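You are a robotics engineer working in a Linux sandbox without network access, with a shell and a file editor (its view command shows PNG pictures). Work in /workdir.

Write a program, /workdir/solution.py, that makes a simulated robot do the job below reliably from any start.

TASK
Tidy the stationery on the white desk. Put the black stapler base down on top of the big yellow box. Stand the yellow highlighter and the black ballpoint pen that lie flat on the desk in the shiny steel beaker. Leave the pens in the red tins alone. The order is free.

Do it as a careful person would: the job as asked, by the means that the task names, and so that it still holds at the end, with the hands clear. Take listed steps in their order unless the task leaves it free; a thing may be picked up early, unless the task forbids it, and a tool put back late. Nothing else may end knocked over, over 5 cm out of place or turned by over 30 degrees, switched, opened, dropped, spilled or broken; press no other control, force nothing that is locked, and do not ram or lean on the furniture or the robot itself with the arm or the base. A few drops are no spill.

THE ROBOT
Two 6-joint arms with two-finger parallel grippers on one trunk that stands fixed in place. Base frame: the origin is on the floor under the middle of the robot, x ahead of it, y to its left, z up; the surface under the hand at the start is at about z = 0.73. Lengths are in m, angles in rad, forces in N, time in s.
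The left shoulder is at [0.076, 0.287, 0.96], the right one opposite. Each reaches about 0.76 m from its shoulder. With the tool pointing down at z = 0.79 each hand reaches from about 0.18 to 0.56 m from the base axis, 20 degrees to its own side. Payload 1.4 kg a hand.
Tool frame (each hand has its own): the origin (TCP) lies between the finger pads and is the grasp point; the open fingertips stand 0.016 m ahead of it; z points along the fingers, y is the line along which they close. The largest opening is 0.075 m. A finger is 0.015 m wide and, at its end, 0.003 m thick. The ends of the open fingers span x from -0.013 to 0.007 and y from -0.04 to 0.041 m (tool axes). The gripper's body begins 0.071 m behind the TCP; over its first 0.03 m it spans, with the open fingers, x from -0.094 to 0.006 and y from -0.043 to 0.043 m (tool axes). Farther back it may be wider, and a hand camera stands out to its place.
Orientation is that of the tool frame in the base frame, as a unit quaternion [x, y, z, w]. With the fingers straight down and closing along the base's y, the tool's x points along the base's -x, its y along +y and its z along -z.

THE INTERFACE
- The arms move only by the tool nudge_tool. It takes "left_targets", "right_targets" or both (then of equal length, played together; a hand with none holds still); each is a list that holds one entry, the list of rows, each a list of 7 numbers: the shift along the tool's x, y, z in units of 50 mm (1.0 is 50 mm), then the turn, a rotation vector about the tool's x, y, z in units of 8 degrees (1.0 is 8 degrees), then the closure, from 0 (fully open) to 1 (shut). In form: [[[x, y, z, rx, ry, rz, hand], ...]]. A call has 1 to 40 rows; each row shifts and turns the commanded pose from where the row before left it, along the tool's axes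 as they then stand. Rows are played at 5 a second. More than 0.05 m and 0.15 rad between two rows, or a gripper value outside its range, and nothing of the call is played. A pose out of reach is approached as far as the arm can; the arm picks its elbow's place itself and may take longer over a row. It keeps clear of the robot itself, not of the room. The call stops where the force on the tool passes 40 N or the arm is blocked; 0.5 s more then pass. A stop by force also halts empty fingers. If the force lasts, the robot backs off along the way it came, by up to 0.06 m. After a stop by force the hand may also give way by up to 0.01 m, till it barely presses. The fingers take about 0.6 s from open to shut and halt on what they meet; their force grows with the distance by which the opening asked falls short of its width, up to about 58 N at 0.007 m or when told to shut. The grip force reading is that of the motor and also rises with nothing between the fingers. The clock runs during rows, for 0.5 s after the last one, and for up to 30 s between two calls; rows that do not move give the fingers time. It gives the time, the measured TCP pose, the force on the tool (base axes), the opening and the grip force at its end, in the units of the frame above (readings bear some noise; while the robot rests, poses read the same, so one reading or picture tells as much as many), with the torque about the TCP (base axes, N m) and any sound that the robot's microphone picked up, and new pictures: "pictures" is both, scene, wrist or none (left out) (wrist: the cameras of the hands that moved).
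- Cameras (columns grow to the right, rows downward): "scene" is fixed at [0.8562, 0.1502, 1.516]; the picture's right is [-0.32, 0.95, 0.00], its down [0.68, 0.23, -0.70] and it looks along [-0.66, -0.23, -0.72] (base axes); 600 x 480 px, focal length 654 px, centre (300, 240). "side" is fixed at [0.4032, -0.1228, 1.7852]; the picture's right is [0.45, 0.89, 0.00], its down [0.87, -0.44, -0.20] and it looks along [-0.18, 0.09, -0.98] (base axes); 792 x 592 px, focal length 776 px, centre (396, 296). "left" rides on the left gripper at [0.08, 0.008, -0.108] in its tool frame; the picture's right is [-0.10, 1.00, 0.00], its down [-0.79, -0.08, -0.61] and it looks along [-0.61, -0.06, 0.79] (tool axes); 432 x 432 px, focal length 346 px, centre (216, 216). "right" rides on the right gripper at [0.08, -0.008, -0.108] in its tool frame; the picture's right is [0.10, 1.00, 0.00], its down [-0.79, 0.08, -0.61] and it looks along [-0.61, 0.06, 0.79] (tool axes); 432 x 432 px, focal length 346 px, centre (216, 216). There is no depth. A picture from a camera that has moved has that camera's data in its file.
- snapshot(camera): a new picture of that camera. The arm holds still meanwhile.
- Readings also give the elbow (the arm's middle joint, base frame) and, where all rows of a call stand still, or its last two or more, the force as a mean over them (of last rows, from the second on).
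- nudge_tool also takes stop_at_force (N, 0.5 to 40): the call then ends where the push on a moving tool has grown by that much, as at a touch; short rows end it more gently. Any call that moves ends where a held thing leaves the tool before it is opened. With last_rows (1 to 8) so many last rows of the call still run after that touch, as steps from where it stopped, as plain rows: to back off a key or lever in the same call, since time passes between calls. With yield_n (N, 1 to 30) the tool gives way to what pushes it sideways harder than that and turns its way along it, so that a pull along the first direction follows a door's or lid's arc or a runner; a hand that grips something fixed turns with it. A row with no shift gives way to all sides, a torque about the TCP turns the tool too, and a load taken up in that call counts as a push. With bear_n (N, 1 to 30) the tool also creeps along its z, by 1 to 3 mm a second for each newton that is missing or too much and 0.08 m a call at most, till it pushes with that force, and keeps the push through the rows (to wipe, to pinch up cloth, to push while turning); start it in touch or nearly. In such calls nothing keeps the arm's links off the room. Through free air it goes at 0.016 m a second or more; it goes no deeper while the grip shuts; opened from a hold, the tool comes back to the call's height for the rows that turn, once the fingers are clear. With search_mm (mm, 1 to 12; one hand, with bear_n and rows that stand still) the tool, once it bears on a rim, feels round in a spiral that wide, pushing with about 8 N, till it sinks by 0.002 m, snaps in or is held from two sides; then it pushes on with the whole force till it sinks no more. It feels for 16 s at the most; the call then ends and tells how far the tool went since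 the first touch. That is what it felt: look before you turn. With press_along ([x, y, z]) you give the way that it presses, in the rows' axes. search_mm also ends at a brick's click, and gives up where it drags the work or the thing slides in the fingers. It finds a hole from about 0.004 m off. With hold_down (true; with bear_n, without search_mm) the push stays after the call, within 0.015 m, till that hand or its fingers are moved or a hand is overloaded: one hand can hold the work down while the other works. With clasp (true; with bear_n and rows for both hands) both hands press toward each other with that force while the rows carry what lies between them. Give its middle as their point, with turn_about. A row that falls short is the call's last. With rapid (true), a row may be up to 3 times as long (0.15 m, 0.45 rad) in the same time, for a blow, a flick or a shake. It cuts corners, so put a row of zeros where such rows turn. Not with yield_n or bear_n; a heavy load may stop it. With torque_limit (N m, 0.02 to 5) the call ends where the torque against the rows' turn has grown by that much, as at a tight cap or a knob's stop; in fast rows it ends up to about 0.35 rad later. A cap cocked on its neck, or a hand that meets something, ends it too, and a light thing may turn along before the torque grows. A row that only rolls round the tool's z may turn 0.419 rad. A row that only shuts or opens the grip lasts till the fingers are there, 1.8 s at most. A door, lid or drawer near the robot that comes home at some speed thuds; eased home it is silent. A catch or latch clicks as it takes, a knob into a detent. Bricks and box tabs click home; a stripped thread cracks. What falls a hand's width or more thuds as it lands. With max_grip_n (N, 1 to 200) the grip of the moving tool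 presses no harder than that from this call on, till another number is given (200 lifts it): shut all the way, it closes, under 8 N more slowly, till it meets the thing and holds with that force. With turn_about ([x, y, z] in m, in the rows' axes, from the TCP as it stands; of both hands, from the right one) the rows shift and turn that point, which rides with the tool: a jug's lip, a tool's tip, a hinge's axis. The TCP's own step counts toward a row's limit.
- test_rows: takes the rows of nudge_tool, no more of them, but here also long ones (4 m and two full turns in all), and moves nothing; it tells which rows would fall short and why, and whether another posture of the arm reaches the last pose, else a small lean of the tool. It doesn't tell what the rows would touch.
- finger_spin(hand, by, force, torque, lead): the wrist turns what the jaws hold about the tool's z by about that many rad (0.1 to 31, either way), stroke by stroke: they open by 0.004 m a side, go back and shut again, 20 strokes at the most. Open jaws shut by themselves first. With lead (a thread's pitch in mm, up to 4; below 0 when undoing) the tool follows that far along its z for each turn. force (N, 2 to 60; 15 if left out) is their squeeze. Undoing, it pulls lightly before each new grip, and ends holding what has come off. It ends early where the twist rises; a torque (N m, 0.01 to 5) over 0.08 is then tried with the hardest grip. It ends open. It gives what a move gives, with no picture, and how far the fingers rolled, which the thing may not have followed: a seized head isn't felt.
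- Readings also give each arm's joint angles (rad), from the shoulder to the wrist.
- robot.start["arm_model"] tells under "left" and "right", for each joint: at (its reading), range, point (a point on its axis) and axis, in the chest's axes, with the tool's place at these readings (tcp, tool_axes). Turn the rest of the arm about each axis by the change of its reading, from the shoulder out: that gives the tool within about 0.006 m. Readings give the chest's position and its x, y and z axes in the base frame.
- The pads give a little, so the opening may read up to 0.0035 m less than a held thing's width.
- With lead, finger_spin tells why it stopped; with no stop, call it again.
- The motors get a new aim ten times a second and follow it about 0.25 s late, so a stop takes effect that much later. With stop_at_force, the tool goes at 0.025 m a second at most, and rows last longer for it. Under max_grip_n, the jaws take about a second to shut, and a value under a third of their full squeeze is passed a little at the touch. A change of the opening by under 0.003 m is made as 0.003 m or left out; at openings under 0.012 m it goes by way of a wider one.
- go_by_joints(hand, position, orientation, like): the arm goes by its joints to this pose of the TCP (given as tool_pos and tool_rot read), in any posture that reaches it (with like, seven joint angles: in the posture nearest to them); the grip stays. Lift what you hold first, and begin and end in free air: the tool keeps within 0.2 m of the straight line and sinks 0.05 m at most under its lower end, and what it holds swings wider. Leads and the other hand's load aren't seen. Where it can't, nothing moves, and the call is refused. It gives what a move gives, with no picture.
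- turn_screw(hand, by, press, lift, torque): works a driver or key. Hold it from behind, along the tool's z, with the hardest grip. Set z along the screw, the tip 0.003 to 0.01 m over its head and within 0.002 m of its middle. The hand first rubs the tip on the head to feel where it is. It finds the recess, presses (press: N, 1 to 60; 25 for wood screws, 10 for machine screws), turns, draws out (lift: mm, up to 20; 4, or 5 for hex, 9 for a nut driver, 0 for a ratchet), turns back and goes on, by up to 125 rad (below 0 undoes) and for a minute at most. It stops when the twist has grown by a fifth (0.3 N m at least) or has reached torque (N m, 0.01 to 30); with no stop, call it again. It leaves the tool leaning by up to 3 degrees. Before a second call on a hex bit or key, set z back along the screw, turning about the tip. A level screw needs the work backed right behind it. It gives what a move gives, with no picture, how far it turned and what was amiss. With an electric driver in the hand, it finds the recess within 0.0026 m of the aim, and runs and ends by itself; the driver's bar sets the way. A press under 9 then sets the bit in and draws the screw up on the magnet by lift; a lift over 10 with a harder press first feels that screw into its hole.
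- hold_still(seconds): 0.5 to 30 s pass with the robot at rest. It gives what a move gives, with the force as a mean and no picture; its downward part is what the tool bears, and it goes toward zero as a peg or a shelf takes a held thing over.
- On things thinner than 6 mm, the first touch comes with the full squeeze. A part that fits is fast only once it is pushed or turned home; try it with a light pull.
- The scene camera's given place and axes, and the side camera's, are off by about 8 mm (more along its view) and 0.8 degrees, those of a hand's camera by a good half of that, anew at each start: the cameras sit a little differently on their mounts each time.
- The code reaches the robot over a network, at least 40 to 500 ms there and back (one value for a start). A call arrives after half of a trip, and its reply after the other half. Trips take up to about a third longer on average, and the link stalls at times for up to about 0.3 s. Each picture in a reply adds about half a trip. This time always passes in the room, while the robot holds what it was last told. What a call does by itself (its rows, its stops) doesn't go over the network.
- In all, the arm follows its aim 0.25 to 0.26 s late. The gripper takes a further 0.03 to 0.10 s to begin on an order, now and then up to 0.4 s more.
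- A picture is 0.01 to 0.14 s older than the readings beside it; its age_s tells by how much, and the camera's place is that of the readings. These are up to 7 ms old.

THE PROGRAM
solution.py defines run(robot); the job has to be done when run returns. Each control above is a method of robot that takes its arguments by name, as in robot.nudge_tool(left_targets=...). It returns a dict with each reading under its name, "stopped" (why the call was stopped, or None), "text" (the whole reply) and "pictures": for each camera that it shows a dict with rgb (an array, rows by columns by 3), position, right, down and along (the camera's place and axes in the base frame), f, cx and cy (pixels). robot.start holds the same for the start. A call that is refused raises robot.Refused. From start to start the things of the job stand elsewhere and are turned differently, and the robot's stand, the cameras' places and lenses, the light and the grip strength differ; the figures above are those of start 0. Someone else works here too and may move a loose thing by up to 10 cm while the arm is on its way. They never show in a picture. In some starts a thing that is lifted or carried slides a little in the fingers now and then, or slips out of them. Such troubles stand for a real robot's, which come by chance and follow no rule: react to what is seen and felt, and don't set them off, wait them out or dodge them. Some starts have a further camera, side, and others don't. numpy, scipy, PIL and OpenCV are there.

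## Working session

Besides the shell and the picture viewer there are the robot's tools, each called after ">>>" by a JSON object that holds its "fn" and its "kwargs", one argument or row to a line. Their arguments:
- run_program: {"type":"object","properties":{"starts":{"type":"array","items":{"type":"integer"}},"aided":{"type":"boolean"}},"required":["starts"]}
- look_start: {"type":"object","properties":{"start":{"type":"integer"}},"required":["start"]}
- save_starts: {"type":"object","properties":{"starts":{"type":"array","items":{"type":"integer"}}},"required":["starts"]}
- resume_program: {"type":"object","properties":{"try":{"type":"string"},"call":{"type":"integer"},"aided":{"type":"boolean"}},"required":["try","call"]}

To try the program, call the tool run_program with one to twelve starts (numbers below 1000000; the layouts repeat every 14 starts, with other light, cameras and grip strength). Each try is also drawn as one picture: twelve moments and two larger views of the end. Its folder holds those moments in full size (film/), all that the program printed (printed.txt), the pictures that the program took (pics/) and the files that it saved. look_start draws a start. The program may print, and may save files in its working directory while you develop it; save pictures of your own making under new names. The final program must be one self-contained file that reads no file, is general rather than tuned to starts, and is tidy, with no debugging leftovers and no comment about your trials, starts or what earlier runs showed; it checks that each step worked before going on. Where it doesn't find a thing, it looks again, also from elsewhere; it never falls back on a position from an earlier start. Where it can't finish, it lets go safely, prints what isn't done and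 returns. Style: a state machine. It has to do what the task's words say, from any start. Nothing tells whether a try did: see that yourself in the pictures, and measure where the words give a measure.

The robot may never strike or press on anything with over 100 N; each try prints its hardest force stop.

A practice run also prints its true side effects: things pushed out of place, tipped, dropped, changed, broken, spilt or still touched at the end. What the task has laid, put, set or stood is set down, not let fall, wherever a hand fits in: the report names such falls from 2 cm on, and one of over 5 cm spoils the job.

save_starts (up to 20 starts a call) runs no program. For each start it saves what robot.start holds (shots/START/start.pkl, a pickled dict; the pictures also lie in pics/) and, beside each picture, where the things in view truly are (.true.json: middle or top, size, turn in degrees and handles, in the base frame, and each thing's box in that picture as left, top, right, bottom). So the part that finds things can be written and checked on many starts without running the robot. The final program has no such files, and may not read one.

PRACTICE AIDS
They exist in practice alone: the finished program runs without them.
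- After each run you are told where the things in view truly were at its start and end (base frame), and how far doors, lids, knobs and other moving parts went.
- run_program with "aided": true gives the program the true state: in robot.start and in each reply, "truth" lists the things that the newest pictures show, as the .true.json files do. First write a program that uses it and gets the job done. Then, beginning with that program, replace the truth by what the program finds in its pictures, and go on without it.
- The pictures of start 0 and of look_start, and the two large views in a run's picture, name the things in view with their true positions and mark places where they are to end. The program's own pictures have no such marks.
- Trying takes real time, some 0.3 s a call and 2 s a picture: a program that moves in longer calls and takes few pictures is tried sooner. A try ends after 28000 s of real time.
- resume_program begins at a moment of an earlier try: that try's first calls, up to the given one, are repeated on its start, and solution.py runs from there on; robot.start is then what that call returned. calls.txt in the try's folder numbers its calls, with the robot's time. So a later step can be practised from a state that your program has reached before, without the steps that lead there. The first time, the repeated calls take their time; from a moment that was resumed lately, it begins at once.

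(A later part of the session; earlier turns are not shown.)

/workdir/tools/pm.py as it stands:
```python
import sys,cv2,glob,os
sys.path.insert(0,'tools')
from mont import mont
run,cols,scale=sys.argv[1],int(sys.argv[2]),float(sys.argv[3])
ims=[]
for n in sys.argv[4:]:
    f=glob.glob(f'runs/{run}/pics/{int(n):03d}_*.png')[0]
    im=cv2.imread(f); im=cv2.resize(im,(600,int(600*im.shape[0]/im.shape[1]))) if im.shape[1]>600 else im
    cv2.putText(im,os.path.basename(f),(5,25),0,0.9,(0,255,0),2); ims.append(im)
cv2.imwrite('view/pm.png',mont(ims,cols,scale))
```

View /workdir/view/pm.png

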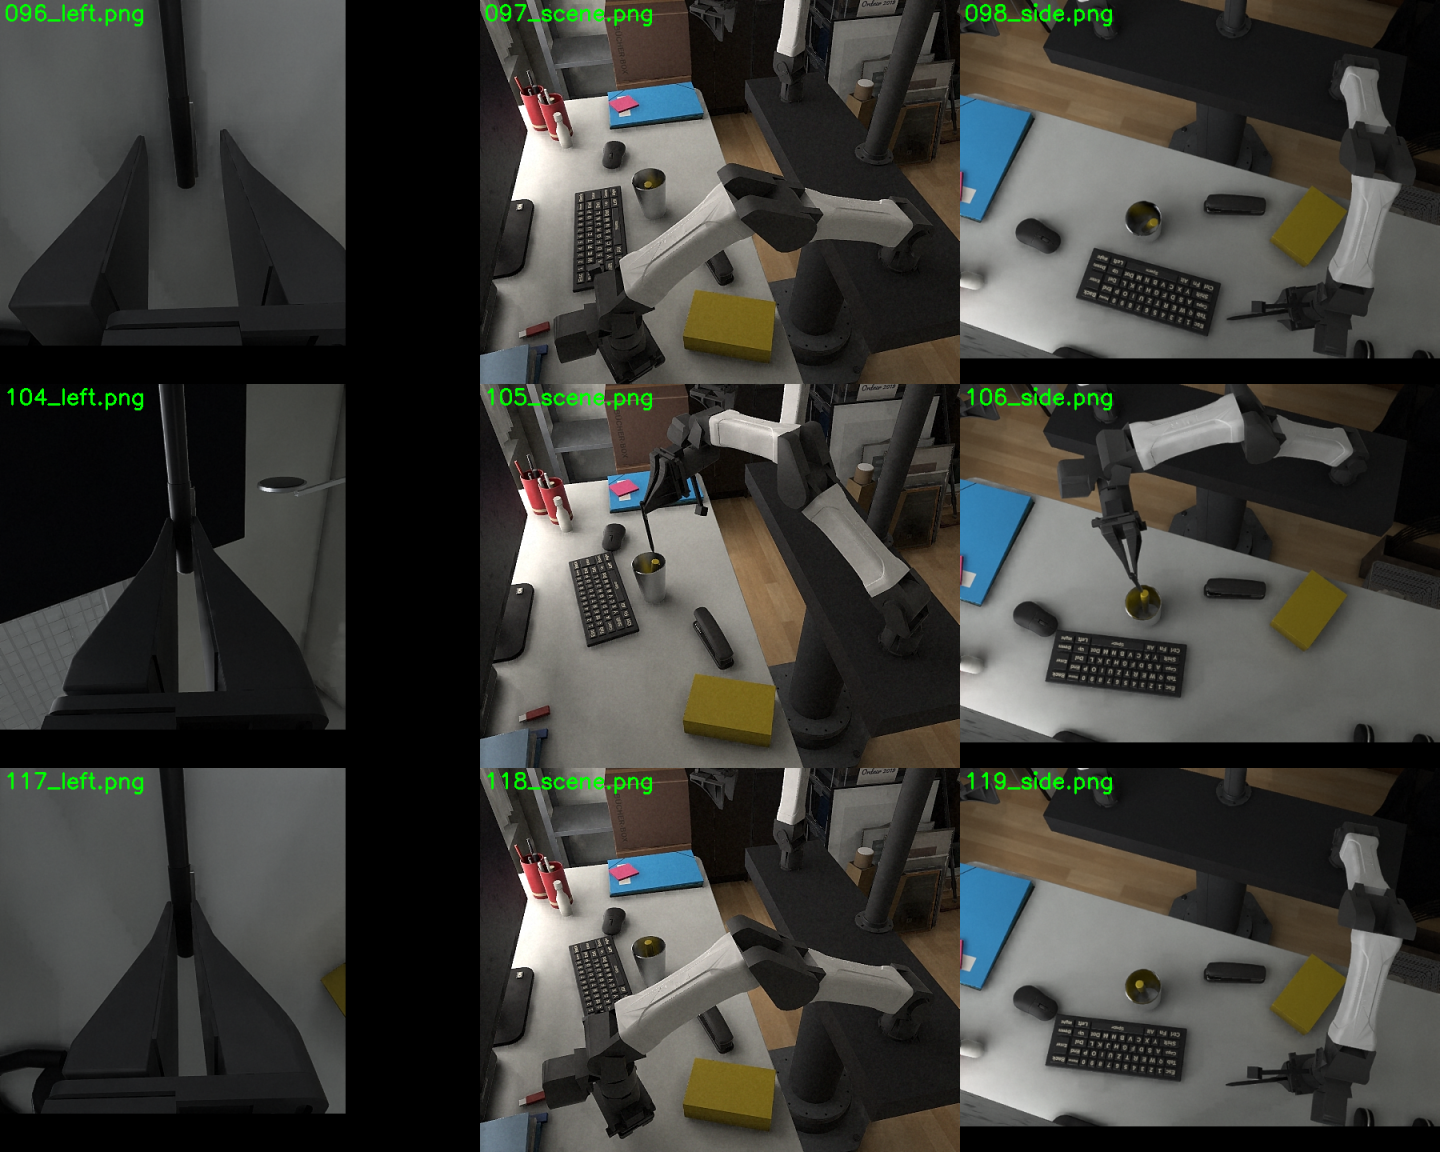

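```bash
cd /workdir; cat src/p4_planning.py
```

```text
# ---------------------------------------------------------------------------- planning

PEN_INSET = 0.017
PEN_OPENING = 0.034
PEN_RELEASE = 0.012
SNUG = 0.018
PEN_HOVER, STAPLER_HOVER = 0.03, 0.068
SLIDE = {STAPLER: 0.04, HIGHLIGHTER: 0.006, BALLPOINT: 0.006}
HOVER = 0.08 * UP
LIFTS = 0, 0.02, 0.045, 0.07, 0.1, 0.135, 0.18
FAR_LIMIT = 0.71
WORST_COST, RELAY_COST = 25, 3
BETWEEN_HANDS = np.array([0.36, 0.03])
WELL_SEEN = np.array([-0.045, 0, 0.14])
TRUNK = Pose(np.array([0, 0, 0.88]), np.eye(3)), np.array([0.33, 0.9, 0.09])


def goal_of(thing):
    return BOX if thing is STAPLER else BEAKER


def from_block(pose, size, points):
    """How far the points are outside a block; below zero inside it."""
    beyond = abs(pose.inner(points)) - size / 2
    return length(np.maximum(beyond, 0)) + np.minimum(beyond.max(1), 0)


def from_beaker(pose, points):
    """How far the points are from the beaker's wall, inside or outside it."""
    wall = np.interp(points[:, 2], [DESK, BEAKER_RIM], [0.028, 0.037])
    return np.hypot(length(points[:, :2] - pose.at[:2]) - wall,
                    np.maximum(points[:, 2] - BEAKER_RIM, 0)) - 0.001


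def balls_along(one, other, radius, count):
    return np.c_[np.linspace(one, other, count), np.full(count, radius)]


def carried(pose, balls):
    return np.c_[pose.outer(balls[:, :3]), balls[:, 3]]


@lru_cache
def gripper_balls(opening):
    """The gripper as balls (x, y, z, radius) in the tool frame."""
    levels = np.r_[0.016:-0.076:-0.007]
    back, thick = (np.interp(levels, [-0.058, -0.01, 0.016], values)
                   for values in ([-0.092, -0.03, -0.013], [0.02, 0.008, 0.003]))
    finger = np.vstack([block(np.linspace(x, 0.007, int(-x / 0.012) + 2), (0, y), (z,))
                        for x, y, z in zip(back, thick, levels)]) + [0, opening / 2, 0]
    points = np.vstack([finger, finger * [1, -1, 1]])
    palm = block(np.linspace(-0.079, -0.009, 4), np.linspace(-0.035, 0.035, 4), [-0.086])
    camera = block([-0.01, 0.01], [-0.015, 0.015], [-0.01, 0.01]) + HAND_CAMERA
    return np.vstack([np.c_[part, np.full(len(part), radius)]
                      for part, radius in ((points, 0), (palm, 0.018), (camera, 0.014))])


def thing_balls(thing):
    """A thing as balls in its own frame."""
    if thing is STAPLER:
        return np.vstack([balls_along([-0.06, 0, z], [0.06, 0, z], 0.02, 7) for z in (-0.009, 0.011)])
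    end = [(thing.size[0] - thing.size[1]) / 2, 0, 0]
    return balls_along(np.negative(end), end, thing.size[1] / 2, 14)


def arm_balls(arm, joints, opening):
    tool, capsules = arm.body(joints)
    return np.vstack([carried(tool, gripper_balls(round(opening, 3))),
                      *[balls_along(*capsule, 4) for capsule in capsules[1:]]])


def shortfall(value, wanted):
    """A cost that begins where the value falls below the wanted one and is 4 at zero."""
    return 4 * max(0, 1 - value / wanted) ** 2


class Desk:
    """What is known of the desk: the things' poses, what lies in the way, and which grasps failed."""

    def __init__(self, poses, views):
        self.poses, self.failures = poses, []
        bodies = [bulk(THINGS[name], pose) for name, pose in poses.items()]
        plans = [view.plan(DESK + 0.005, view.without(bodies)) for view in views]
        seen = sum(plan['seen'] for plan in plans)
        bare = sum(plan['seen'] * (1 - plan['other']) for plan in plans)
        taken = (bare < 0.4 * seen).astype(np.uint8)
        taken = cv2.morphologyEx(taken, cv2.MORPH_CLOSE, np.ones((7, 7)))
        off_desk = (taken[:, abs(GRID[0, :, 1]) < 0.25].mean(1) > 0.6) & (GRID[:, 0, 0] < 0.45)
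        edge = np.flatnonzero(off_desk).max(initial=0)
        places = np.c_[GRID.reshape(-1, 2), np.full(taken.size, DESK)]
        shaded = np.zeros(taken.shape, bool)
        for name, pose in poses.items():
            shaded |= from_block(pose, THINGS[name].size, places).reshape(taken.shape) < 0.022
        taken[:edge + 6] = 0
        _, blobs = cv2.connectedComponents(cv2.morphologyEx(taken, cv2.MORPH_OPEN, np.ones((3, 3))))
        solid = np.bincount(blobs.ravel(), (np.where(shaded, -0.5, 1) * (blobs > 0)).ravel()) > 20
        taken = solid[blobs].astype(np.uint8)
        self.gap = CELL * cv2.distanceTransform(1 - taken, cv2.DIST_L2, 5)
        depth = CELL * cv2.distanceTransform(taken, cv2.DIST_L2, 5)
        self.clutter = DESK + np.minimum(0.04, 0.017 + 0.6 * depth)
        self.bare = self.gap > 0.01
        self.bare[:edge] = False

    def note(self, thing, pose):
        """Notes where a thing is now, with what it holds, and gives how far its ends have moved."""
        before = self.poses.get(thing.name, pose)
        if thing is BEAKER:
            pose = Pose(pose.at, before.axes)
        elif pose.axes[:, 0] @ before.axes[:, 0] < 0:
            pose = pose.slid([0, 0, np.pi])
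        for other in (STAPLER, *PENS):
            if goal_of(other) is thing and self.done(other):
                self.poses[other.name] = pose.then(before.inverse()).then(self.poses[other.name])
        self.poses[thing.name] = pose
        return length(pose.outer(thing.ends) - before.outer(thing.ends)).max()

    def done(self, thing):
        """Whether a pen stands in the beaker, or the stapler on its base on the box."""
        pose, goal = self.poses.get(thing.name), self.poses.get(goal_of(thing).name)
        if pose is None or goal is None:
            return False
        if thing in PENS:
            return abs(pose.axes[2, 0]) > 0.7 and length(pose.at[:2] - goal.at[:2]) < 0.03
        overhang = abs(goal.inner(pose.outer(thing.ends))) - BOX.size / 2
        return pose.axes[2, 2] > 0.97 and pose.at[2] > BOX_TOP and overhang[:, :2].max() < 0.012

    def doubt(self, arm, tool):
        """A cost for a grasp that is like those that failed."""
        return sum(4 * np.exp(-(length(other.at - tool.at) / 0.03) ** 2
                              - (length(turn_of(other.axes.T @ tool.axes)) / 0.5) ** 2)
                   for who, other in self.failures if who is arm)

    def room(self, balls, ignore=()):
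        """The least distance between these balls and anything on or round the desk."""
        points, cells = balls[:, :3], cell_of(balls)
        gaps = [np.maximum(self.gap[cells], points[:, 2] - self.clutter[cells]),
                points[:, 2] - DESK + 0.015, FAR_LIMIT - points[:, 0], from_block(*TRUNK, points)]
        for name, pose in self.poses.items():
            if name not in ignore:
                gaps.append(from_beaker(pose, points) if name == BEAKER.name
                            else from_block(pose, THINGS[name].size, points))
        return np.min(np.min(gaps, 0) - balls[:, 3])


class Stop(NamedTuple):
    """Where a tool takes or leaves a thing, the shift to where it hovers, and how wide it opens."""
    cost: float
    tool: Pose
    away: np.ndarray
    opening: float

    @property
    def hover(self):
        return self.tool.shifted(self.away)


def reach_cost(arm, *tools):
    """What it costs to reach these poses; infinite where the arm can't."""
    leeway = min(arm.leeway(arm.joints(tool)) for tool in tools)
    return shortfall(leeway, 0.2) if leeway > 0.02 else np.inf


def stapler_grasps(pose):
    """Ways to take the stapler by its sides or, if it lies on one of them, near its hinge."""
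    snug = STAPLER.size[1] + SNUG
    for turn, tilt in product((0, np.pi), range(-30, 31, 10)):
        frame = about_z(heading(pose.axes[:, 0]) + turn)
        pitched = about_y(tilt * DEGREE) @ FINGERS_DOWN
        if fallen(STAPLER, pose):
            at = pose.outer(np.array([0.045, 0, -0.004])) + UP * 0.008
            yield Stop((tilt / 15) ** 2, Pose(at, frame @ pitched), HOVER, FULL_OPENING)
            continue
        for roll, along in product(range(-14, 15, 7), (0, -0.015, 0.015, -0.04, 0.04)):
            cost = (tilt / 25) ** 2 + (roll / 7) ** 2 + abs(along) / 0.012
            axes = frame @ about_x(roll * DEGREE) @ pitched
            middle = np.array([along + 0.003, 0, 0.004])
            yield Stop(cost, Pose(pose.outer(middle), axes), HOVER, FULL_OPENING)
            for shift in block([0], (0, -0.007, 0.007), (0, 0.01)):
                at = pose.outer(middle + shift)
                yield Stop(cost + 1.5 + 200 * length(shift), Pose(at, axes), HOVER, snug)


def pen_grasps(thing, pose):
    """Ways to take a pen near one end, fingertips on the desk."""
    tips = np.vstack([finger[:4] for finger in fingers(thing.size[1])])
    floor = pose.at[2] - thing.size[2] / 2
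    for end, side, tilt, roll in product((1, -1), (1, -1), (0, 9, 18, 27, 35), range(-21, 22, 7)):
        if side == 1 and tilt > 30:
            continue
        frame = about_z(heading(-end * pose.axes[:, 0])) @ about_x(roll * DEGREE)
        axes = frame @ about_y(-tilt * DEGREE) @ np.diag([side, -side, -1])
        offsets = tips @ axes.T
        pinch = np.average(offsets, 0, np.exp(-offsets[:, 2] / 0.005)) @ frame[:, 0]
        inset = PEN_INSET + (0.008 if end < 0 else 0)
        at = pose.at - frame[:, 0] * (thing.size[0] / 2 - inset + pinch)
        at += frame[:, 2] * (floor - at[2] - offsets[:, 2].min()) / frame[2, 2]
        cost = (roll / 12) ** 2 + (tilt / 45) ** 2 + 0.3 * (side < 0) + 0.5 * (end < 0)
        yield Stop(cost, Pose(at, axes), HOVER, PEN_OPENING)


def stapler_stops(desk, held):
    """Ways to stand the held stapler on the middle of the box."""
    box = desk.poses[BOX.name]
    for turn, skew in product((0, np.pi), (0, -15, 15, -30, 30)):
        goal = STAPLER.lying(*box.at[:2], heading(box.axes[:, 0]) + turn + skew * DEGREE, BOX_TOP)
        yield Stop((skew / 15) ** 2, goal.then(held.inverse()), UP * STAPLER_HOVER, FULL_OPENING)


def pen_stops(desk, thing, held):
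    """Ways to hold a pen, its long end first, just above the beaker's floor."""
    down = held.axes[:, 0] * np.sign(held.at @ held.axes[:, 0])
    foot = held.at + down * thing.size[0] / 2
    across = np.cross(down, [0, 1, 0])
    across /= length(across)
    in_tool = np.c_[down, np.cross(across, down), across]
    middle = desk.poses[BEAKER.name].at
    shared = any(desk.done(pen) for pen in PENS if pen is not thing)
    asides = [(0, 0), *ring(0.014 if shared else 0.006, 0, 8 if shared else 4)[:, :2]]
    for azimuth, lean in product(range(0, 360, 15), (-15, -8, 0, 8, 15)):
        frame = about_z(azimuth * DEGREE) @ about_y((90 - lean) * DEGREE)
        axes = frame @ in_tool.T
        if axes[2, 2] > 0.01 - down[2]:
            continue
        for gap, aside in product((0.006, 0.012, 0.018, 0.026, 0.036), asides):
            place = np.r_[middle[:2] + aside + frame[:2, 0] * 0.04, BEAKER_FLOOR + gap]
            yield Stop((gap / 0.016) ** 2, Pose(place - axes @ foot, axes),
                       UP * (BEAKER_RIM + PEN_HOVER - place[2]), thing.size[1] + PEN_RELEASE)


def berth_stop(thing, held, berth):
    """The way to lay a held thing down at this pose; a finger under it leaves downward."""
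    tool = berth.then(held.inverse())
    away = -0.06 * tool.axes[:, 2] - 0.03 * UP * tool.axes[2, 1] ** 2
    return Stop(0, tool, away, abs(held.axes[1]) @ thing.size + SNUG)


def way_in(desk, arm, thing, held, stop):
    """The stop with its hovering place moved to where the pen's foot has most room to enter."""
    ends = stop.tool.then(held).outer(thing.ends)
    foot = ends[ends[:, 2].argmin()]
    choices = [(-1, stop)]
    for mouth in disc(0.027, BEAKER_RIM, 0.0045) + desk.poses[BEAKER.name].at * [1, 1, 0]:
        aside = (mouth - foot) * [1, 1, 0]
        other = stop._replace(away=stop.away + aside)
        if reach_cost(arm, other.hover) < np.inf:
            room = desk.room(balls_along(mouth + UP * 0.02, mouth, thing.size[1] / 2, 4), [thing.name])
            choices.append((min(room, 0.02) - 0.25 * length(aside), other))
    return max(choices, key=lambda choice: choice[0])[1]


def plan_release(desk, arm, thing, held, joints, limit, berth=None):
    """The best stop at which to let go of a held thing, at its goal or else at the berth; or None."""
    if berth:
        stops = [berth_stop(thing, held, berth)]
    else:
        stops = stapler_stops(desk, held) if thing is STAPLER else pen_stops(desk, thing, held)
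    best = None
    for stop in sorted(stops, key=lambda stop: stop.cost):
        if stop.cost >= limit:
            break
        cost = stop.cost + reach_cost(arm, stop.tool, stop.hover)
        if cost >= limit:
            continue
        there = arm.joints(stop.tool)
        cost += 0.15 * length(there - joints)
        if thing in PENS and cost < limit:
            balls = carried(stop.tool.then(held), thing_balls(thing))
            cost += shortfall(desk.room(balls, [thing.name]), 0.012)
        if cost < limit:
            cost += 2 * shortfall(desk.room(arm_balls(arm, there, stop.opening), [thing.name]), 0.012)
        if cost < limit:
            best, limit = stop._replace(cost=cost), cost
    return best


class Plan(NamedTuple):
    """The arm and the grasp for a thing, and its berth on the way if it can't go straight to its goal."""
    cost: float
    arm: Arm
    grasp: Stop
    berth: Pose | None


def plan_grasp(desk, arms, thing, pose, berth=None):
    """The best plan for taking a thing from this pose to its goal or to the berth, or None."""
    if fallen(thing, pose) and not berth:
        return None
    choices = []
    for arm, grasp in product(arms, stapler_grasps(pose) if thing is STAPLER else pen_grasps(thing, pose)):
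        cost = grasp.cost + reach_cost(arm, grasp.tool, grasp.hover)
        if cost < WORST_COST:
            room = desk.room(arm_balls(arm, arm.joints(grasp.tool), grasp.opening), [thing.name])
            choices.append((cost + 2 * shortfall(room, 0.014) + desk.doubt(arm, grasp.tool), arm, grasp))
    best, least, tried = None, WORST_COST, []
    for cost, arm, grasp in sorted(choices, key=lambda choice: choice[0]):
        held = pinched(grasp.tool.inverse().then(pose))
        if cost >= least or any(arm is other and np.allclose(held.axes[:, 0], way, atol=0.01)
                                and length(held.at - at) < 0.008 for other, at, way in tried):
            continue
        tried.append((arm, held.at, held.axes[:, 0]))
        release = plan_release(desk, arm, thing, held, arm.joints(grasp.tool), least - cost, berth)
        if release:
            least = cost + release.cost
            best = Plan(least, arm, grasp, berth)
    return best


def free_places(desk, thing):
    """For each direction, the thing's pose on a free part of the desk between the hands."""
    for yaw in np.arange(0, 2 * np.pi, 30 * DEGREE):
        choices = []
        for shift in disc(0.21, 0, 0.035):
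            place = thing.lying(*(BETWEEN_HANDS + shift[:2]), yaw)
            balls = carried(place, thing_balls(thing))
            room = desk.room(carried(place.shifted(UP * 0.03), thing_balls(thing)), [thing.name])
            if room > 0.025 and desk.bare[cell_of(balls)].all():
                choices.append((length(shift) - 5 * room, place))
        if choices:
            yield min(choices, key=lambda choice: choice[0])[1]


def ledges(box, side):
    """Poses that all but right the fallen stapler on the box, a finger under its overhanging hinge end."""
    lean = Pose(UP * 0.004, about_x(side * 13 * DEGREE))
    for quarter, aside, skew in product(range(4), (0, -1, 1), (0, -20, 20)):
        deep, wide = np.roll(BOX.size[:2] / 2, quarter)
        edge = box.outer(about_z(quarter * np.pi / 2) @ [deep, aside * (wide - 0.04), 0])
        yaw = heading(box.axes[:, 0]) + quarter * np.pi / 2 + skew * DEGREE
        yield STAPLER.lying(*(edge - 0.023 * about_z(yaw)[:, 0])[:2], yaw, BOX_TOP).then(lean)


def plan_relay(desk, arms, thing, pose, further=True):
    """A plan that brings a thing to a berth from which it can go on to its goal, or None."""
    berths = list(free_places(desk, thing)) if further else []
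    if fallen(thing, pose):
        side = np.sign(pose.axes[2, 1])
        berths = [*ledges(desk.poses[BOX.name], side), *(on_side(place, side) for place in berths)]
    best, least = None, np.inf
    for berth in berths:
        first = plan_grasp(desk, arms, thing, pose, berth)
        if first and first.cost + RELAY_COST * fallen(thing, berth) < least:
            rest = (plan_relay(desk, arms, thing, berth, further=False) if fallen(thing, berth)
                    else plan_grasp(desk, arms, thing, berth))
            if rest and first.cost + rest.cost < least:
                best, least = first, first.cost + rest.cost
    return best and best._replace(cost=least + RELAY_COST)


def plan_vantage(desk, arm, point):
    """A tool pose from which the hand's camera looks at a point slantwise from above, or None."""
    choices = []
    for yaw, tilt in product(range(-120, 61, 15), (-15, -25, -35)):
        axes = about_z(arm.side * yaw * DEGREE) @ about_y(tilt * DEGREE) @ FINGERS_DOWN
        tool = Pose(point - axes @ WELL_SEEN, axes)
        cost = reach_cost(arm, tool) + ((yaw + 90) / 45) ** 2 + ((tilt + 35) / 15) ** 2
        if cost < WORST_COST and desk.room(arm_balls(arm, arm.joints(tool), FULL_OPENING)) > 0.03:
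            choices.append((cost, tool))
    return min(choices, key=lambda choice: choice[0], default=(0, None))[1]


def rooms_at(desk, arm, joints, opening, load):
    """The room round an arm with its load, and that round the load if it slid down in the fingers."""
    balls = arm_balls(arm, joints, opening)
    if not load:
        return [desk.room(balls)]
    thing, held = load
    cargo = carried(arm.pose(joints).then(held), thing_balls(thing))
    slid = np.c_[cargo[:, :2], np.maximum(cargo[:, 2] - SLIDE[thing], DESK + cargo[:, 3]), cargo[:, 3]]
    return [desk.room(body, [thing.name]) for body in (np.vstack([balls, cargo]), slid)]


def plan_path(desk, arm, start, goal, opening, load=None):
    """Postures that lead to the goal posture, over what stands in between."""
    best = None
    for first, second in sorted(product(LIFTS, LIFTS), key=lambda lifts: lifts[0] + 3 * lifts[1]):
        corners = [start, arm.joints(arm.pose(start).shifted(UP * first)),
                   arm.joints(arm.pose(goal).shifted(UP * second)), goal]
        if any(lift and arm.leeway(joints) < 0.02 for lift, joints in zip((first, second), corners[1:])):
            continue
        path = np.vstack([np.linspace(one, other, int(abs(other - one).max() / 0.06) + 2)[1:]
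                          for one, other in zip(corners, corners[1:])])
        places = np.array([arm.pose(joints).at for joints in (start, *path)])
        rooms = np.array([rooms_at(desk, arm, joints, opening, load) for joints in (start, *path)])
        near_ends = [rooms[end] - 0.002 + 0.15 * length(places - places[end])[:, None] for end in (0, -1)]
        lack = np.max(np.minimum(0.022, np.minimum(*near_ends)) - rooms)
        cost = max(lack, 0) + 0.01 * (first + second)
        if best is None or cost < best[0]:
            best = cost, path
        if lack <= 0:
            break
    return best[1]
```

```bash
cd /workdir; cat src/p5_driving.py src/p6_job.py
```

```text
# ---------------------------------------------------------------------------- driving

BRISK, STEADY, GENTLE, SLOW = 0.036, 0.02, 0.013, 0.008     # m a row, or 3.6 times that in rad


class Trouble(Exception):
    """A step didn't go as planned."""


class Driver:
    """Moves the arms and takes pictures, and keeps the newest readings."""

    def __init__(self, robot):
        self.robot, self.reading, self.rig = robot, robot.start, Rig(robot.start)
        self.aims = {hand: arm.read_pose(self.joints(hand)) for hand, arm in self.rig.arms.items()}
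        self.asked = dict.fromkeys(self.aims, FULL_OPENING)

    def joints(self, hand):
        return np.delete(self.reading[hand + '_joint angles'], 2)

    def opening(self, hand):
        return self.reading[hand + '_width']

    def tool(self, hand):
        return self.rig.arms[hand].pose(self.joints(hand))

    def lag(self, hand):
        """How far the commanded place lies ahead of the hand."""
        return self.aims[hand].at - self.rig.arms[hand].read_pose(self.joints(hand)).at

    def play(self, hand, aims, pace, opening=None, **options):
        """Leads the commanded pose through these poses, which are given as the motors read."""
        if opening is not None:
            self.asked[hand] = opening
        closure = float(np.clip(1 - self.asked[hand] / FULL_OPENING, 0, 1))
        aims = [self.aims[hand], *aims]
        spans = [max(length(other.at - one.at), length(turn_of(one.axes.T @ other.axes)) / 3.6) + 1e-6
                 for one, other in zip(aims, aims[1:])]
        marks = np.r_[0, np.cumsum(spans)]
        times = np.linspace(0, marks[-1], int(marks[-1] / pace) + 2)
        places = interp1d(marks, [aim.at for aim in aims], axis=0)(times)
        turns = Slerp(marks, Rotation.from_matrix([aim.axes for aim in aims]))(times).as_matrix()
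        poses = [Pose(*pair) for pair in zip(places, turns)]
        steps = [one.inverse().then(other) for one, other in zip(poses, poses[1:] + poses[-1:])]
        rows = [[*(step.at / 0.05).tolist(), *(turn_of(step.axes) / (8 * DEGREE)).tolist(), closure]
                for step in steps]
        for first in range(0, len(rows), 40):
            options[hand + '_targets'] = [rows[first:first + 40]]
            try:
                self.reading = self.robot.nudge_tool(**options)
            except self.robot.Refused as refusal:
                self.aims[hand] = poses[first]
                raise Trouble(f'a move of the {hand} hand was refused: {refusal}')
            if self.reading['stopped'] or 'out of reach' in self.reading['text']:
                self.aims[hand] = self.rig.arms[hand].read_pose(self.joints(hand))
                raise Trouble(f"the {hand} hand was stopped: {self.reading['stopped'] or 'out of reach'}")
        self.aims[hand] = aims[-1]

    def travel(self, hand, path, pace, opening=None):
        """Goes through these postures."""
        self.play(hand, [self.rig.arms[hand].read_pose(joints) for joints in path], pace, opening)

    def ease(self, hand, goal, pace, opening=None):
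        """Goes straight to a true pose, allowing for how far the arm trails its command."""
        arm, aim = self.rig.arms[hand], self.aims[hand]
        joints = arm.joints(goal)
        if joints is None:
            raise Trouble(f'the {hand} hand cannot reach its goal')
        wanted, now = arm.read_pose(joints), arm.read_pose(self.joints(hand))
        lag = self.lag(hand)
        lag *= min(1, 0.012 / (length(lag) + 1e-9))
        self.play(hand, [Pose(wanted.at + lag, aim.axes @ now.axes.T @ wanted.axes)], pace, opening)

    def grip(self, hand, opening, **options):
        """Moves the fingers alone and waits for them."""
        try:
            self.play(hand, [self.aims[hand]], SLOW, opening, **options)
        except Trouble:                          # once more, from where the hand has come to rest
            self.play(hand, [self.aims[hand]], SLOW, opening, **options)
        self.reading = self.robot.hold_still(seconds=0.6)

    def look(self, *cameras):
        """New views from these cameras."""
        postures = {hand: (self.joints(hand), self.opening(hand)) for hand in self.rig.arms}
        return [View(self.rig, name, self.robot.snapshot(camera=name)['pictures'][name], postures)
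                for name in cameras]


# ---------------------------------------------------------------------------- the job

# Poses of the left tool (x, y, z, yaw and tilt in degrees); the right one mirrors them.
PARKED = (0.21, 0.49, 0.99, 35, -5)
TOUR = np.array([(0.46, 0.26, 0.97, 0, -8), (0.42, 0.26, 0.97, -75, 0), (0.42, 0.14, 0.94, -90, 15),
                 (0.3, 0.12, 0.93, -15, -25), (0.4, 0.06, 0.96, 45, -5), (0.3, 0.06, 0.98, -10, 0),
                 (0.28, 0.2, 0.99, 0, 0)])
DETOURS = (0, 0, 0, 0, 0), (0.02, 0.1, 0, 15, -5), (-0.04, 0.03, 0.01, -15, -10)
ORDER = HIGHLIGHTER, BALLPOINT, STAPLER
MOST_GRASPS, MOST_SEARCHES, MOST_CORRECTIONS, MOST_TROUBLES = 8, 3, 5, 15
STUCK = 0.014
FIRM_GRIP, LIGHT_GRIP = 200, 25     # N; the light one doesn't work the stapler


def station(arm, x, y, z, yaw, tilt):
    return Pose(np.array([x, y * arm.side, z]),
                about_z(yaw * DEGREE * arm.side) @ about_y(tilt * DEGREE) @ FINGERS_DOWN)


class Job:
    """The state machine: each state is a method that returns the next state."""

    def __init__(self, robot):
        self.driver = Driver(robot)
        self.rig = self.driver.rig
        self.desk = None
        self.views = []                          # taken since the last change on the desk
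        self.thing = self.plan = self.stop = None
        self.held = None                         # the held thing's pose in the tool frame
        self.source = None                       # where it lay
        self.released = set()
        self.grasps, self.searches = Counter(), Counter()
        self.surveys = self.corrections = self.troubles = 0

    @property
    def arm(self):
        return self.plan.arm

    # -- moving

    def go(self, arm, goal, opening=None):
        """Takes a hand, and what it holds, to a pose, clear of what is on the desk."""
        driver, joints = self.driver, arm.joints(goal)
        if joints is None:
            raise Trouble(f'the {arm.name} hand cannot reach its goal')
        load = (self.thing, self.held) if self.held else None
        path = plan_path(self.desk, arm, driver.joints(arm.name), joints, driver.opening(arm.name), load)
        driver.travel(arm.name, path, STEADY if load else BRISK, opening)

    def rise(self, height):
        """Lifts the working hand straight up, as far as it can go."""
        tool = self.driver.tool(self.arm.name)
        for part in (1, 0.7, 0.4):
            goal = tool.shifted(UP * height * part)
            if self.arm.leeway(self.arm.joints(goal)) > 0:
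                self.driver.ease(self.arm.name, goal, GENTLE)
                break

    def sink(self, goal, pace, opening=None):
        """Lowers the working hand to a pose, and gives by how much something has held it up."""
        driver, hand = self.driver, self.arm.name
        driver.ease(hand, goal, pace, opening)
        return min(driver.tool(hand).at[2] - goal.at[2], -driver.lag(hand)[2])

    def draw_back(self):
        """Takes the working hand up from its stop or, if a finger is under the thing, out sideways."""
        tool = self.driver.tool(self.arm.name)
        with suppress(Trouble):
            if self.stop.away[2] < 0 and not self.held:
                self.driver.ease(self.arm.name, tool.shifted(self.stop.away), SLOW)
            else:
                self.rise(np.clip(self.stop.hover.at[2] - tool.at[2], 0.01, 0.14))

    def let_go(self):
        self.held = None
        self.driver.grip(self.arm.name, max(self.stop.opening, self.driver.asked[self.arm.name]))

    def park(self, arm):
        if length(self.driver.tool(arm.name).at - station(arm, *PARKED).at) > 0.03:
            self.go(arm, station(arm, *PARKED), FULL_OPENING)

    # -- looking

    def tour(self, arm, count):
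        """Adds the hand's views of its side of the desk, from other places each time."""
        for pose in TOUR + DETOURS[count % len(DETOURS)]:
            with suppress(Trouble):
                self.driver.play(arm.name, [station(arm, *pose)], BRISK, FULL_OPENING)
            self.views += self.driver.look(arm.name)
        with suppress(Trouble):
            self.driver.play(arm.name, [station(arm, *PARKED)], BRISK)

    def look_closely(self, arm, goal):
        """Adds the hand's view of the top of the box or the beaker."""
        if goal.name in self.desk.poses:
            top = self.desk.poses[goal.name].at + UP * (goal.size[2] / 2 + 0.015)
            tool = plan_vantage(self.desk, arm, top)
            if tool:
                self.go(arm, tool, FULL_OPENING)
                self.views += self.driver.look(arm.name)

    def look(self):
        return self.driver.look(self.arm.name, *self.rig.fixed)

    # -- checking

    def movement(self, thing, views):
        """Notes where a thing is now and gives how far it moved; None if it is no longer there."""
        result = locate(thing, views, self.desk.poses, self.desk.bare)
        if result.sure:
            return self.desk.note(thing, result.pose)
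        return None if result.refuted else 0

    def take_stock(self, views):
        """Notes where all the things are, and forgets those that are no longer where they were."""
        desk, poses = self.desk, self.desk.poses
        for name, thing in THINGS.items():
            if not (thing in PENS and desk.done(thing)):
                result = locate(thing, views, poses, desk.bare)
                if result and result.sure:
                    desk.note(thing, result.pose)
                elif result and result.refuted:
                    poses.pop(name, None)
            gone = name not in poses and (thing in self.released or self.searches[thing])
            if thing in PENS and BEAKER.name in poses and (gone or desk.done(thing)):
                pose = find_standing(thing, poses[BEAKER.name], views)
                if pose:
                    poses[name] = pose

    def put_away(self, thing):
        """Whether a thing is at its goal; a stapler that has merely fallen there is set down anew."""
        return self.desk.done(thing) and (thing in PENS or thing in self.released)

    def holding(self):
        width = abs(self.held.axes[1]) @ self.thing.size
        return 0.55 * width < self.driver.opening(self.arm.name) < 1.1 * width + 0.002

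    def check_grip(self):
        if not self.holding():
            raise Trouble(f'the {self.thing.name} is not in the hand')

    def check_hold(self):
        """Sees how the thing sits in the hand now, and gives the views."""
        self.check_grip()
        views, tool = self.look(), self.driver.tool(self.arm.name)
        self.held = fit_held(self.thing, tool, self.held, views)
        self.desk.poses[self.thing.name] = tool.then(self.held)
        return views

    def correct(self, state):
        """Goes back to an earlier state, but not for ever."""
        self.corrections += 1
        if self.corrections > MOST_CORRECTIONS:
            raise Trouble(f'the hand does not get in line with the {self.thing.name}')
        return state

    # -- states

    def survey(self):
        """Looks at the desk from many sides, and calibrates the arms and cameras on it."""
        for hand, arm in self.rig.arms.items():
            with suppress(Trouble):
                self.driver.play(hand, [station(arm, *PARKED)], BRISK)
        self.views += self.driver.look(*self.rig.fixed)
        for arm in self.rig.arms.values():
            self.tour(arm, self.surveys)
        self.surveys += 1
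        poses = calibrate(self.rig, self.views)
        if len(poses) < len(THINGS) and self.surveys < len(DETOURS):
            return self.survey
        self.desk, self.views = Desk(poses, self.views), []
        return self.inspect

    def inspect(self):
        """With both hands out of the way, sees how things stand."""
        for arm in self.rig.arms.values():
            self.park(arm)
        views, self.views = self.views + self.driver.look(*self.rig.fixed), []
        self.take_stock(views)
        return self.choose

    def choose(self):
        """Picks the next thing, the hand for it and the grasp."""
        desk = self.desk
        for thing in ORDER:
            if self.put_away(thing) or self.grasps[thing] >= MOST_GRASPS:
                continue
            if thing.name in desk.poses and goal_of(thing).name in desk.poses:
                task = desk, self.rig.arms.values(), thing, desk.poses[thing.name]
                plan = plan_grasp(*task) or plan_relay(*task)
                if plan:
                    self.thing, self.plan = thing, plan
                    self.grasps[thing] += 1
                    self.corrections = 0
                    return self.approach
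            elif self.searches[thing] < MOST_SEARCHES:
                self.thing = thing
                return self.search
        return self.finish

    def search(self):
        """Looks for what is missing with the hands' cameras."""
        for arm in self.rig.arms.values():
            self.look_closely(arm, goal_of(self.thing))
            self.park(arm)
            self.tour(arm, self.searches[self.thing] + 1)
        self.searches[self.thing] += 1
        return self.inspect

    def approach(self):
        self.stop = self.plan.grasp
        self.go(self.arm, self.stop.hover, FULL_OPENING)
        return self.descend

    def descend(self):
        """Goes down round the thing in stages, and before each next one sees that it's still there."""
        thing = self.thing
        grasp = self.desk.poses[thing.name].inverse().then(self.stop.tool)
        lowest = 0 if thing is STAPLER else -0.003
        for heights, leeway in (((), 0.015), ((0.05,), 0.008), ((0.018, lowest), 0.008)):
            tool = self.desk.poses[thing.name].then(grasp)
            for height in heights:
                pace = GENTLE if height > 0.02 else SLOW
                if self.sink(tool.shifted(UP * height), pace, self.stop.opening) > STUCK:
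                    raise Trouble(f'the hand does not get down to the {thing.name}')
            way = self.movement(thing, self.look())
            if way is None:
                raise Trouble(f'the {thing.name} is no longer there')
            if way > leeway:
                self.draw_back()
                return self.correct(self.aim_anew)
        return self.take

    def aim_anew(self):
        """Plans the grasp again for a thing that has been moved."""
        thing, plan = self.thing, None
        if self.movement(thing, self.look()) is not None:
            plan = plan_grasp(self.desk, [self.arm], thing, self.desk.poses[thing.name])
        if not plan or plan.cost > self.plan.cost + 4:
            return self.inspect
        self.plan = plan
        return self.approach

    def take(self):
        """Grips the thing and lifts it."""
        driver, hand = self.driver, self.arm.name
        self.source = self.desk.poses[self.thing.name]
        driver.grip(hand, 0, max_grip_n=LIGHT_GRIP if fallen(self.thing, self.source) else FIRM_GRIP)
        self.held = pinched(driver.tool(hand).inverse().then(self.source))
        self.check_grip()
        self.rise(0.04)
        self.check_grip()
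        return self.lay_down if self.plan.berth else self.carry

    def plan_stop(self):
        desk, arm, thing = self.desk, self.arm, self.thing
        stop = plan_release(desk, arm, thing, self.held, self.driver.joints(arm.name), WORST_COST)
        if not stop:
            raise Trouble(f'there is no way to put down the {thing.name}')
        self.stop = stop if thing is STAPLER else way_in(desk, arm, thing, self.held, stop)

    def carry(self):
        """Brings the thing over its goal, and there looks at both of them again."""
        thing = self.thing
        self.plan_stop()
        self.go(self.arm, self.stop.hover)
        if self.movement(goal_of(thing), self.check_hold()) is None:
            raise Trouble(f'the {goal_of(thing).name} is no longer there')
        self.plan_stop()
        step = self.driver.tool(self.arm.name).inverse().then(self.stop.hover)
        if length(step.at) > 0.03 or length(turn_of(step.axes)) > 0.3:
            return self.correct(self.carry)
        return self.lower

    def lower(self):
        """Sets the thing down in stages, and sees that nothing is in its way."""
        thing, stop = self.thing, self.stop
        if thing is STAPLER:
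            shifts = [UP * 0.016, UP * -0.004]
        else:
            at_rim = stop.away - UP * PEN_HOVER
            shifts = [stop.away, at_rim + UP * 0.02, *np.linspace(at_rim - UP * 0.012, 0, 4)]
        for shift in shifts:
            lag = self.sink(stop.tool.shifted(shift), SLOW)
            self.check_grip()
            if lag > STUCK:
                if thing is STAPLER or shift[2] + lag > 0.035:
                    raise Trouble(f'the {thing.name} has met something')
                break
        self.desk.poses[thing.name] = self.driver.tool(self.arm.name).then(self.held)
        if (self.movement(goal_of(thing), self.look()) or 0) > 0.015:
            self.draw_back()
            return self.correct(self.carry)
        return self.release

    def release(self):
        """Lets go and draws back. The thing only counts as put away once it is seen there."""
        thing = self.thing
        self.released.add(thing)
        try:
            self.let_go()
            self.rise(max(self.stop.away[2], 0.07))
            self.look_closely(self.arm, goal_of(thing))
            self.park(self.arm)
        finally:
            del self.desk.poses[thing.name]
        return self.inspect

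    def lay_down(self):
        """Lays the held thing down at its berth: back where it was, or where it is easier to take."""
        berth = self.plan.berth
        self.go(self.arm, berth.then(self.held.inverse()).shifted(UP * 0.03))
        self.check_hold()
        self.stop = berth_stop(self.thing, self.held, berth)
        for height in (0.016, -0.002):
            if self.sink(self.stop.tool.shifted(UP * height), SLOW) > STUCK:
                break
        self.let_go()
        self.desk.poses[self.thing.name] = berth
        self.draw_back()
        self.park(self.arm)
        del self.desk.poses[self.thing.name]
        return self.inspect

    def recover(self):
        """After trouble, gets the working hand empty and free."""
        self.views = []
        if self.plan:
            self.desk.failures.append((self.arm, self.plan.grasp.tool))
        if self.held:
            self.driver.grip(self.arm.name, 0)
            if self.holding():
                self.draw_back()
                self.plan = self.plan._replace(berth=self.source)
                return self.lay_down
            self.desk.poses.pop(self.thing.name, None)
        if self.stop:
            self.let_go()
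            self.draw_back()
        return self.inspect

    def give_up(self):
        """Leaves the hand empty and raised, as far as that can still be done."""
        if self.held:
            self.plan = self.plan._replace(berth=self.source)
            with suppress(Trouble):
                self.lay_down()
        if self.stop:
            with suppress(Trouble):
                self.let_go()
                self.draw_back()
        return self.finish

    def finish(self):
        for thing in ORDER:
            if not self.desk.done(thing):
                where = 'on' if thing is STAPLER else 'in'
                print(f'Not done: the {thing.name} is not seen {where} the {goal_of(thing).name}.')


def run(robot):
    job = Job(robot)
    state = job.survey
    while state:
        try:
            state = state()
        except Trouble as trouble:
            print(f'Trouble: {trouble}.')
            job.troubles += 1
            state = job.recover if job.troubles < MOST_TROUBLES else job.give_up
```

```bash
cd /workdir; cat src/dev_footer.py; cat build.sh; cat tools/t_carry.py; ls runs/025_start115/film; python tools/pm.py 025_start115 4 0.6 127 128 139 141 148 149 150 160 199 201 223 225 246 248 269 271
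```

```text
# ---- dev only
import pickle, traceback, functools
_run = run
NOSIDE = False


class _Rec:
    def __init__(self, robot):
        self._r, self.start, self.Refused, self.log = robot, robot.start, robot.Refused, []
        if NOSIDE:
            self.start = dict(robot.start, pictures={k: v for k, v in robot.start['pictures'].items() if k != 'side'})

    def __getattr__(self, name):
        def call(**kw):
            r = getattr(self._r, name)(**kw)
            self.log.append((name, kw, r))
            return r
        return call


def _trace(owner, name, show, before=False):
    f = owner[name] if isinstance(owner, dict) else getattr(owner, name)

    @functools.wraps(f)
    def g(*a, **k):
        if before:
            print(name, len(a[0].driver.robot.log))
        r = f(*a, **k)
        if show:
            print('  ' + name, show(r, *a))
        return r
    owner.__setitem__(name, g) if isinstance(owner, dict) else setattr(owner, name, g)


for _n in 'survey inspect choose search approach descend aim_anew take carry lower release lay_down recover give_up finish'.split() + list(globals().get('_MORE', ())):
    _trace(Job, _n, None, True)
_trace(Job, 'sink', lambda r, job, goal, *a: f'{((job.driver.tool(job.arm.name).at - goal.at) * 1000).round()} {r * 1000:.0f}')
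_trace(globals(), 'locate', lambda r, t, *a: f'{t.name} ' + (f'{r.pose.at.round(3)} up {r.pose.axes[2, 2]:.2f} {r.in_sight:.2f} {r.quality:.2f}' if r else 'None'))
_trace(globals(), 'find_standing', lambda r, t, *a: f'{t.name} {r and r.at.round(3)}')
_trace(globals(), 'fit_held', lambda r, t, tool, held, v: f'{held.at.round(3)} -> {r.at.round(3)} turn {length(turn_of(held.axes.T @ r.axes)):.2f}')
_trace(Job, 'choose', lambda s, job: (r := job.plan) and f'{job.thing.name} ' + (f'{r.arm.name} {r.cost:.1f} open {r.grasp.opening:.3f} {r.berth and r.berth.at.round(2)}' if r else 'None'))


def run(robot):
    rec = _Rec(robot)
    import sys
    out, sys.stdout = sys.stdout, open('dev.txt', 'w')
    try:
        _run(rec)
    except Exception:
        traceback.print_exc(file=sys.stdout)
        print('CRASH', file=out)
    finally:
        sys.stdout.close()
        sys.stdout = out
        pickle.dump((rec.start, rec.log), open('rec.pkl', 'wb'))
#!/bin/bash
cd /workdir; cat src/p[0-9]*_*.py > solution.py; [ -n "$2" ] && cat src/dev_$2.py >> solution.py; [ "$1" = dev ] && cat src/dev_footer.py >> solution.py; python -m py_compile solution.py && wc -l solution.py
import sys
src=open('/workdir/tools/mc.py').read().split("def trial")[0]
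if sys.argv[1]!='src': src=src.replace("exec(open('/workdir/tools/load.py').read())","exec(open('/workdir/tools/load.py').read().replace('/workdir/src/','/workdir/%s/'))"%sys.argv[1])
exec(src)
def trial(seed):
    sc=scene(seed);out=[]
    if not sc: return out
    rng,rig,desk=sc;P=desk.poses
    for th in ORDER:
        g=plan_grasp(desk,rig.arms.values(),th,P[th.name])
        if not g: out.append((th.name[:4],seed,99,*[np.nan]*4)); continue
        c,arm,s,_=g;held=pinched(s.tool.inverse().then(P[th.name]));r=plan_release(desk,arm,th,held,arm.joints(s.tool),99)
        if th in PENS: r=way_in(desk,arm,th,held,r)
        up=arm.joints(s.tool.shifted(UP*0.025))
        path=plan_path(desk,arm,up,arm.joints(r.hover),th.size[1],(th,held))
        poses=[arm.pose(j).then(held) for j in path]
        dip=0.06 if th is STAPLER else 0.025
        def hit(p,d):
            b=carried(p.shifted(-UP*d),thing_balls(th)); b[:,2]=np.maximum(b[:,2],DESK+b[:,3])
            return min(np.min((from_beaker(q,b[:,:3]) if n==BEAKER.name else from_block(q,THINGS[n].size,b[:,:3]))-b[:,3]) for n,q in P.items() if n!=th.name)
        foot=[p.outer(th.points)[:,2].min()-DESK for p in poses]
        out.append((th.name[:4],seed,c,min(hit(p,0) for p in poses),min(hit(p,dip) for p in poses),np.mean(foot),max(foot)))
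        P[th.name]=r.tool.then(held)
    return out
from multiprocessing import Pool
R=sum(Pool(2).map(trial,range(int(sys.argv[2])),1),[])
for k in sorted({r[0] for r in R}):
    A=np.array([r[2:] for r in R if r[0]==k]);q=lambda i,p:np.nanpercentile(A[:,i],p).round(3)
    print(k,len(A),'noplan',[r[1] for r in R if r[0]==k and r[2]==99],'cost',q(0,[50,75,90]),'room',q(1,[0,10]),'dipped room',q(2,[0,10,50]),'mean h',q(3,[50,90]),'max h',q(4,[50,90]))
00_0s.png
01_54s.png
02_88s.png
03_124s.png
04_164s.png
05_218s.png
06_256s.png
07_281s.png
08_308s.png
09_340s.png
10_369s.png
11_395s.png
```

View /workdir/view/pm.png

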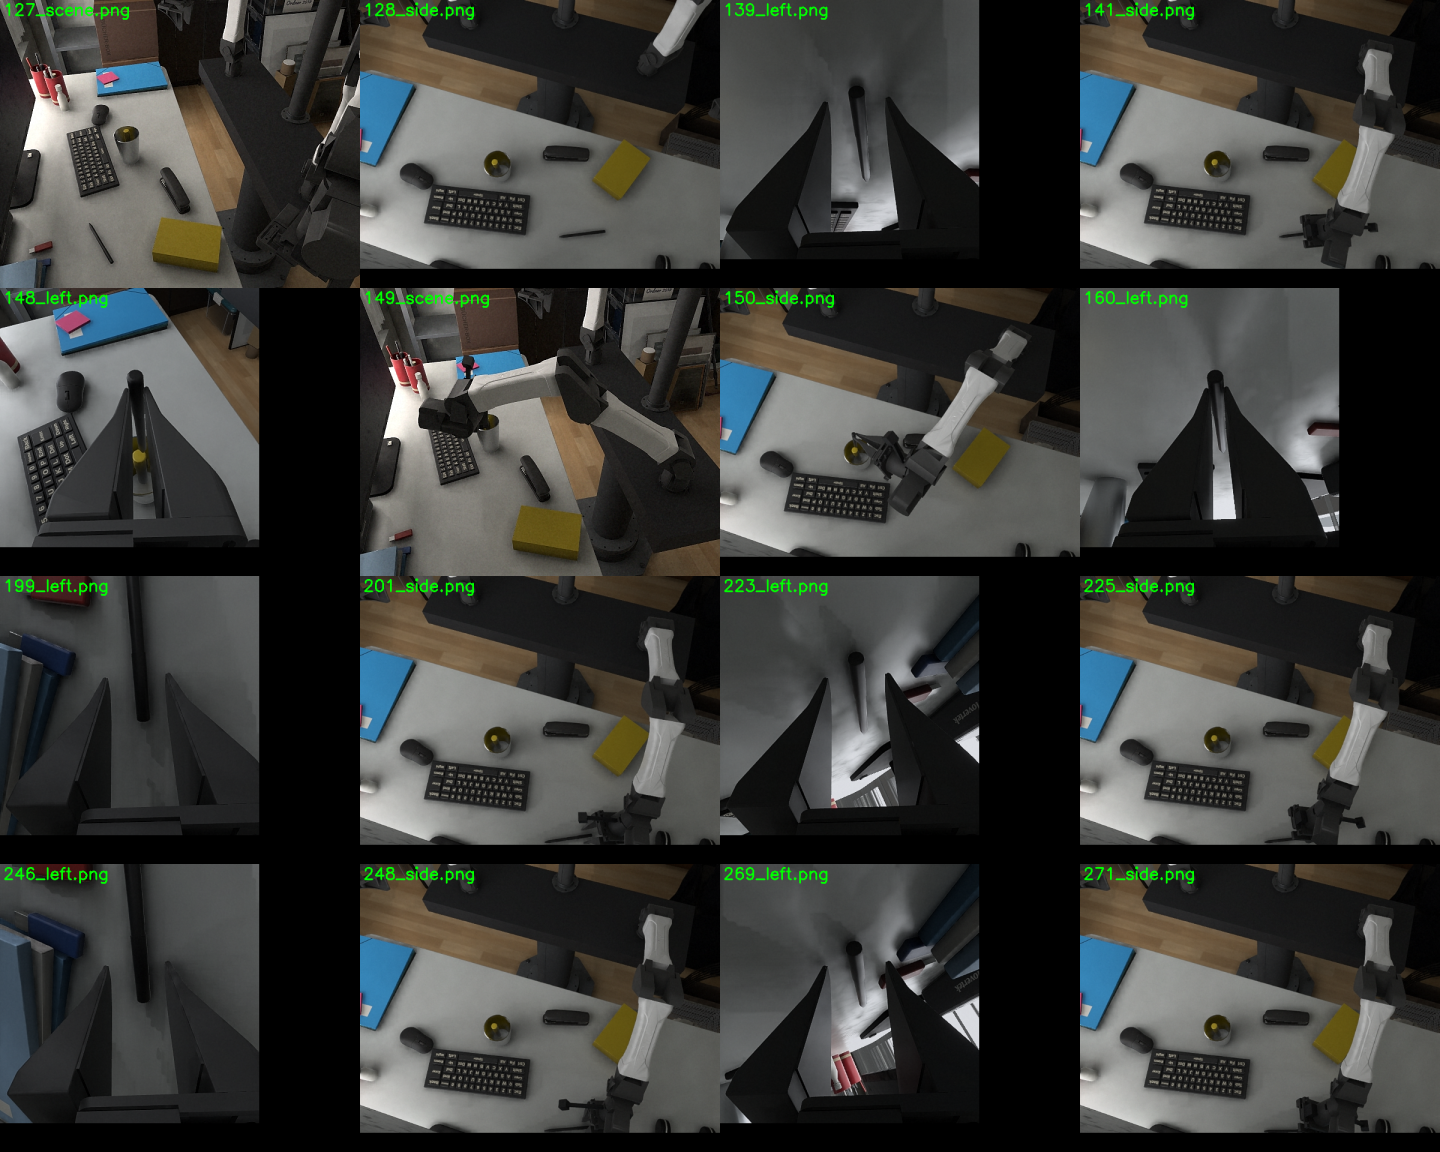

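```bash
cd /workdir; ./build.sh dev
```

```text
1693 solution.py
```

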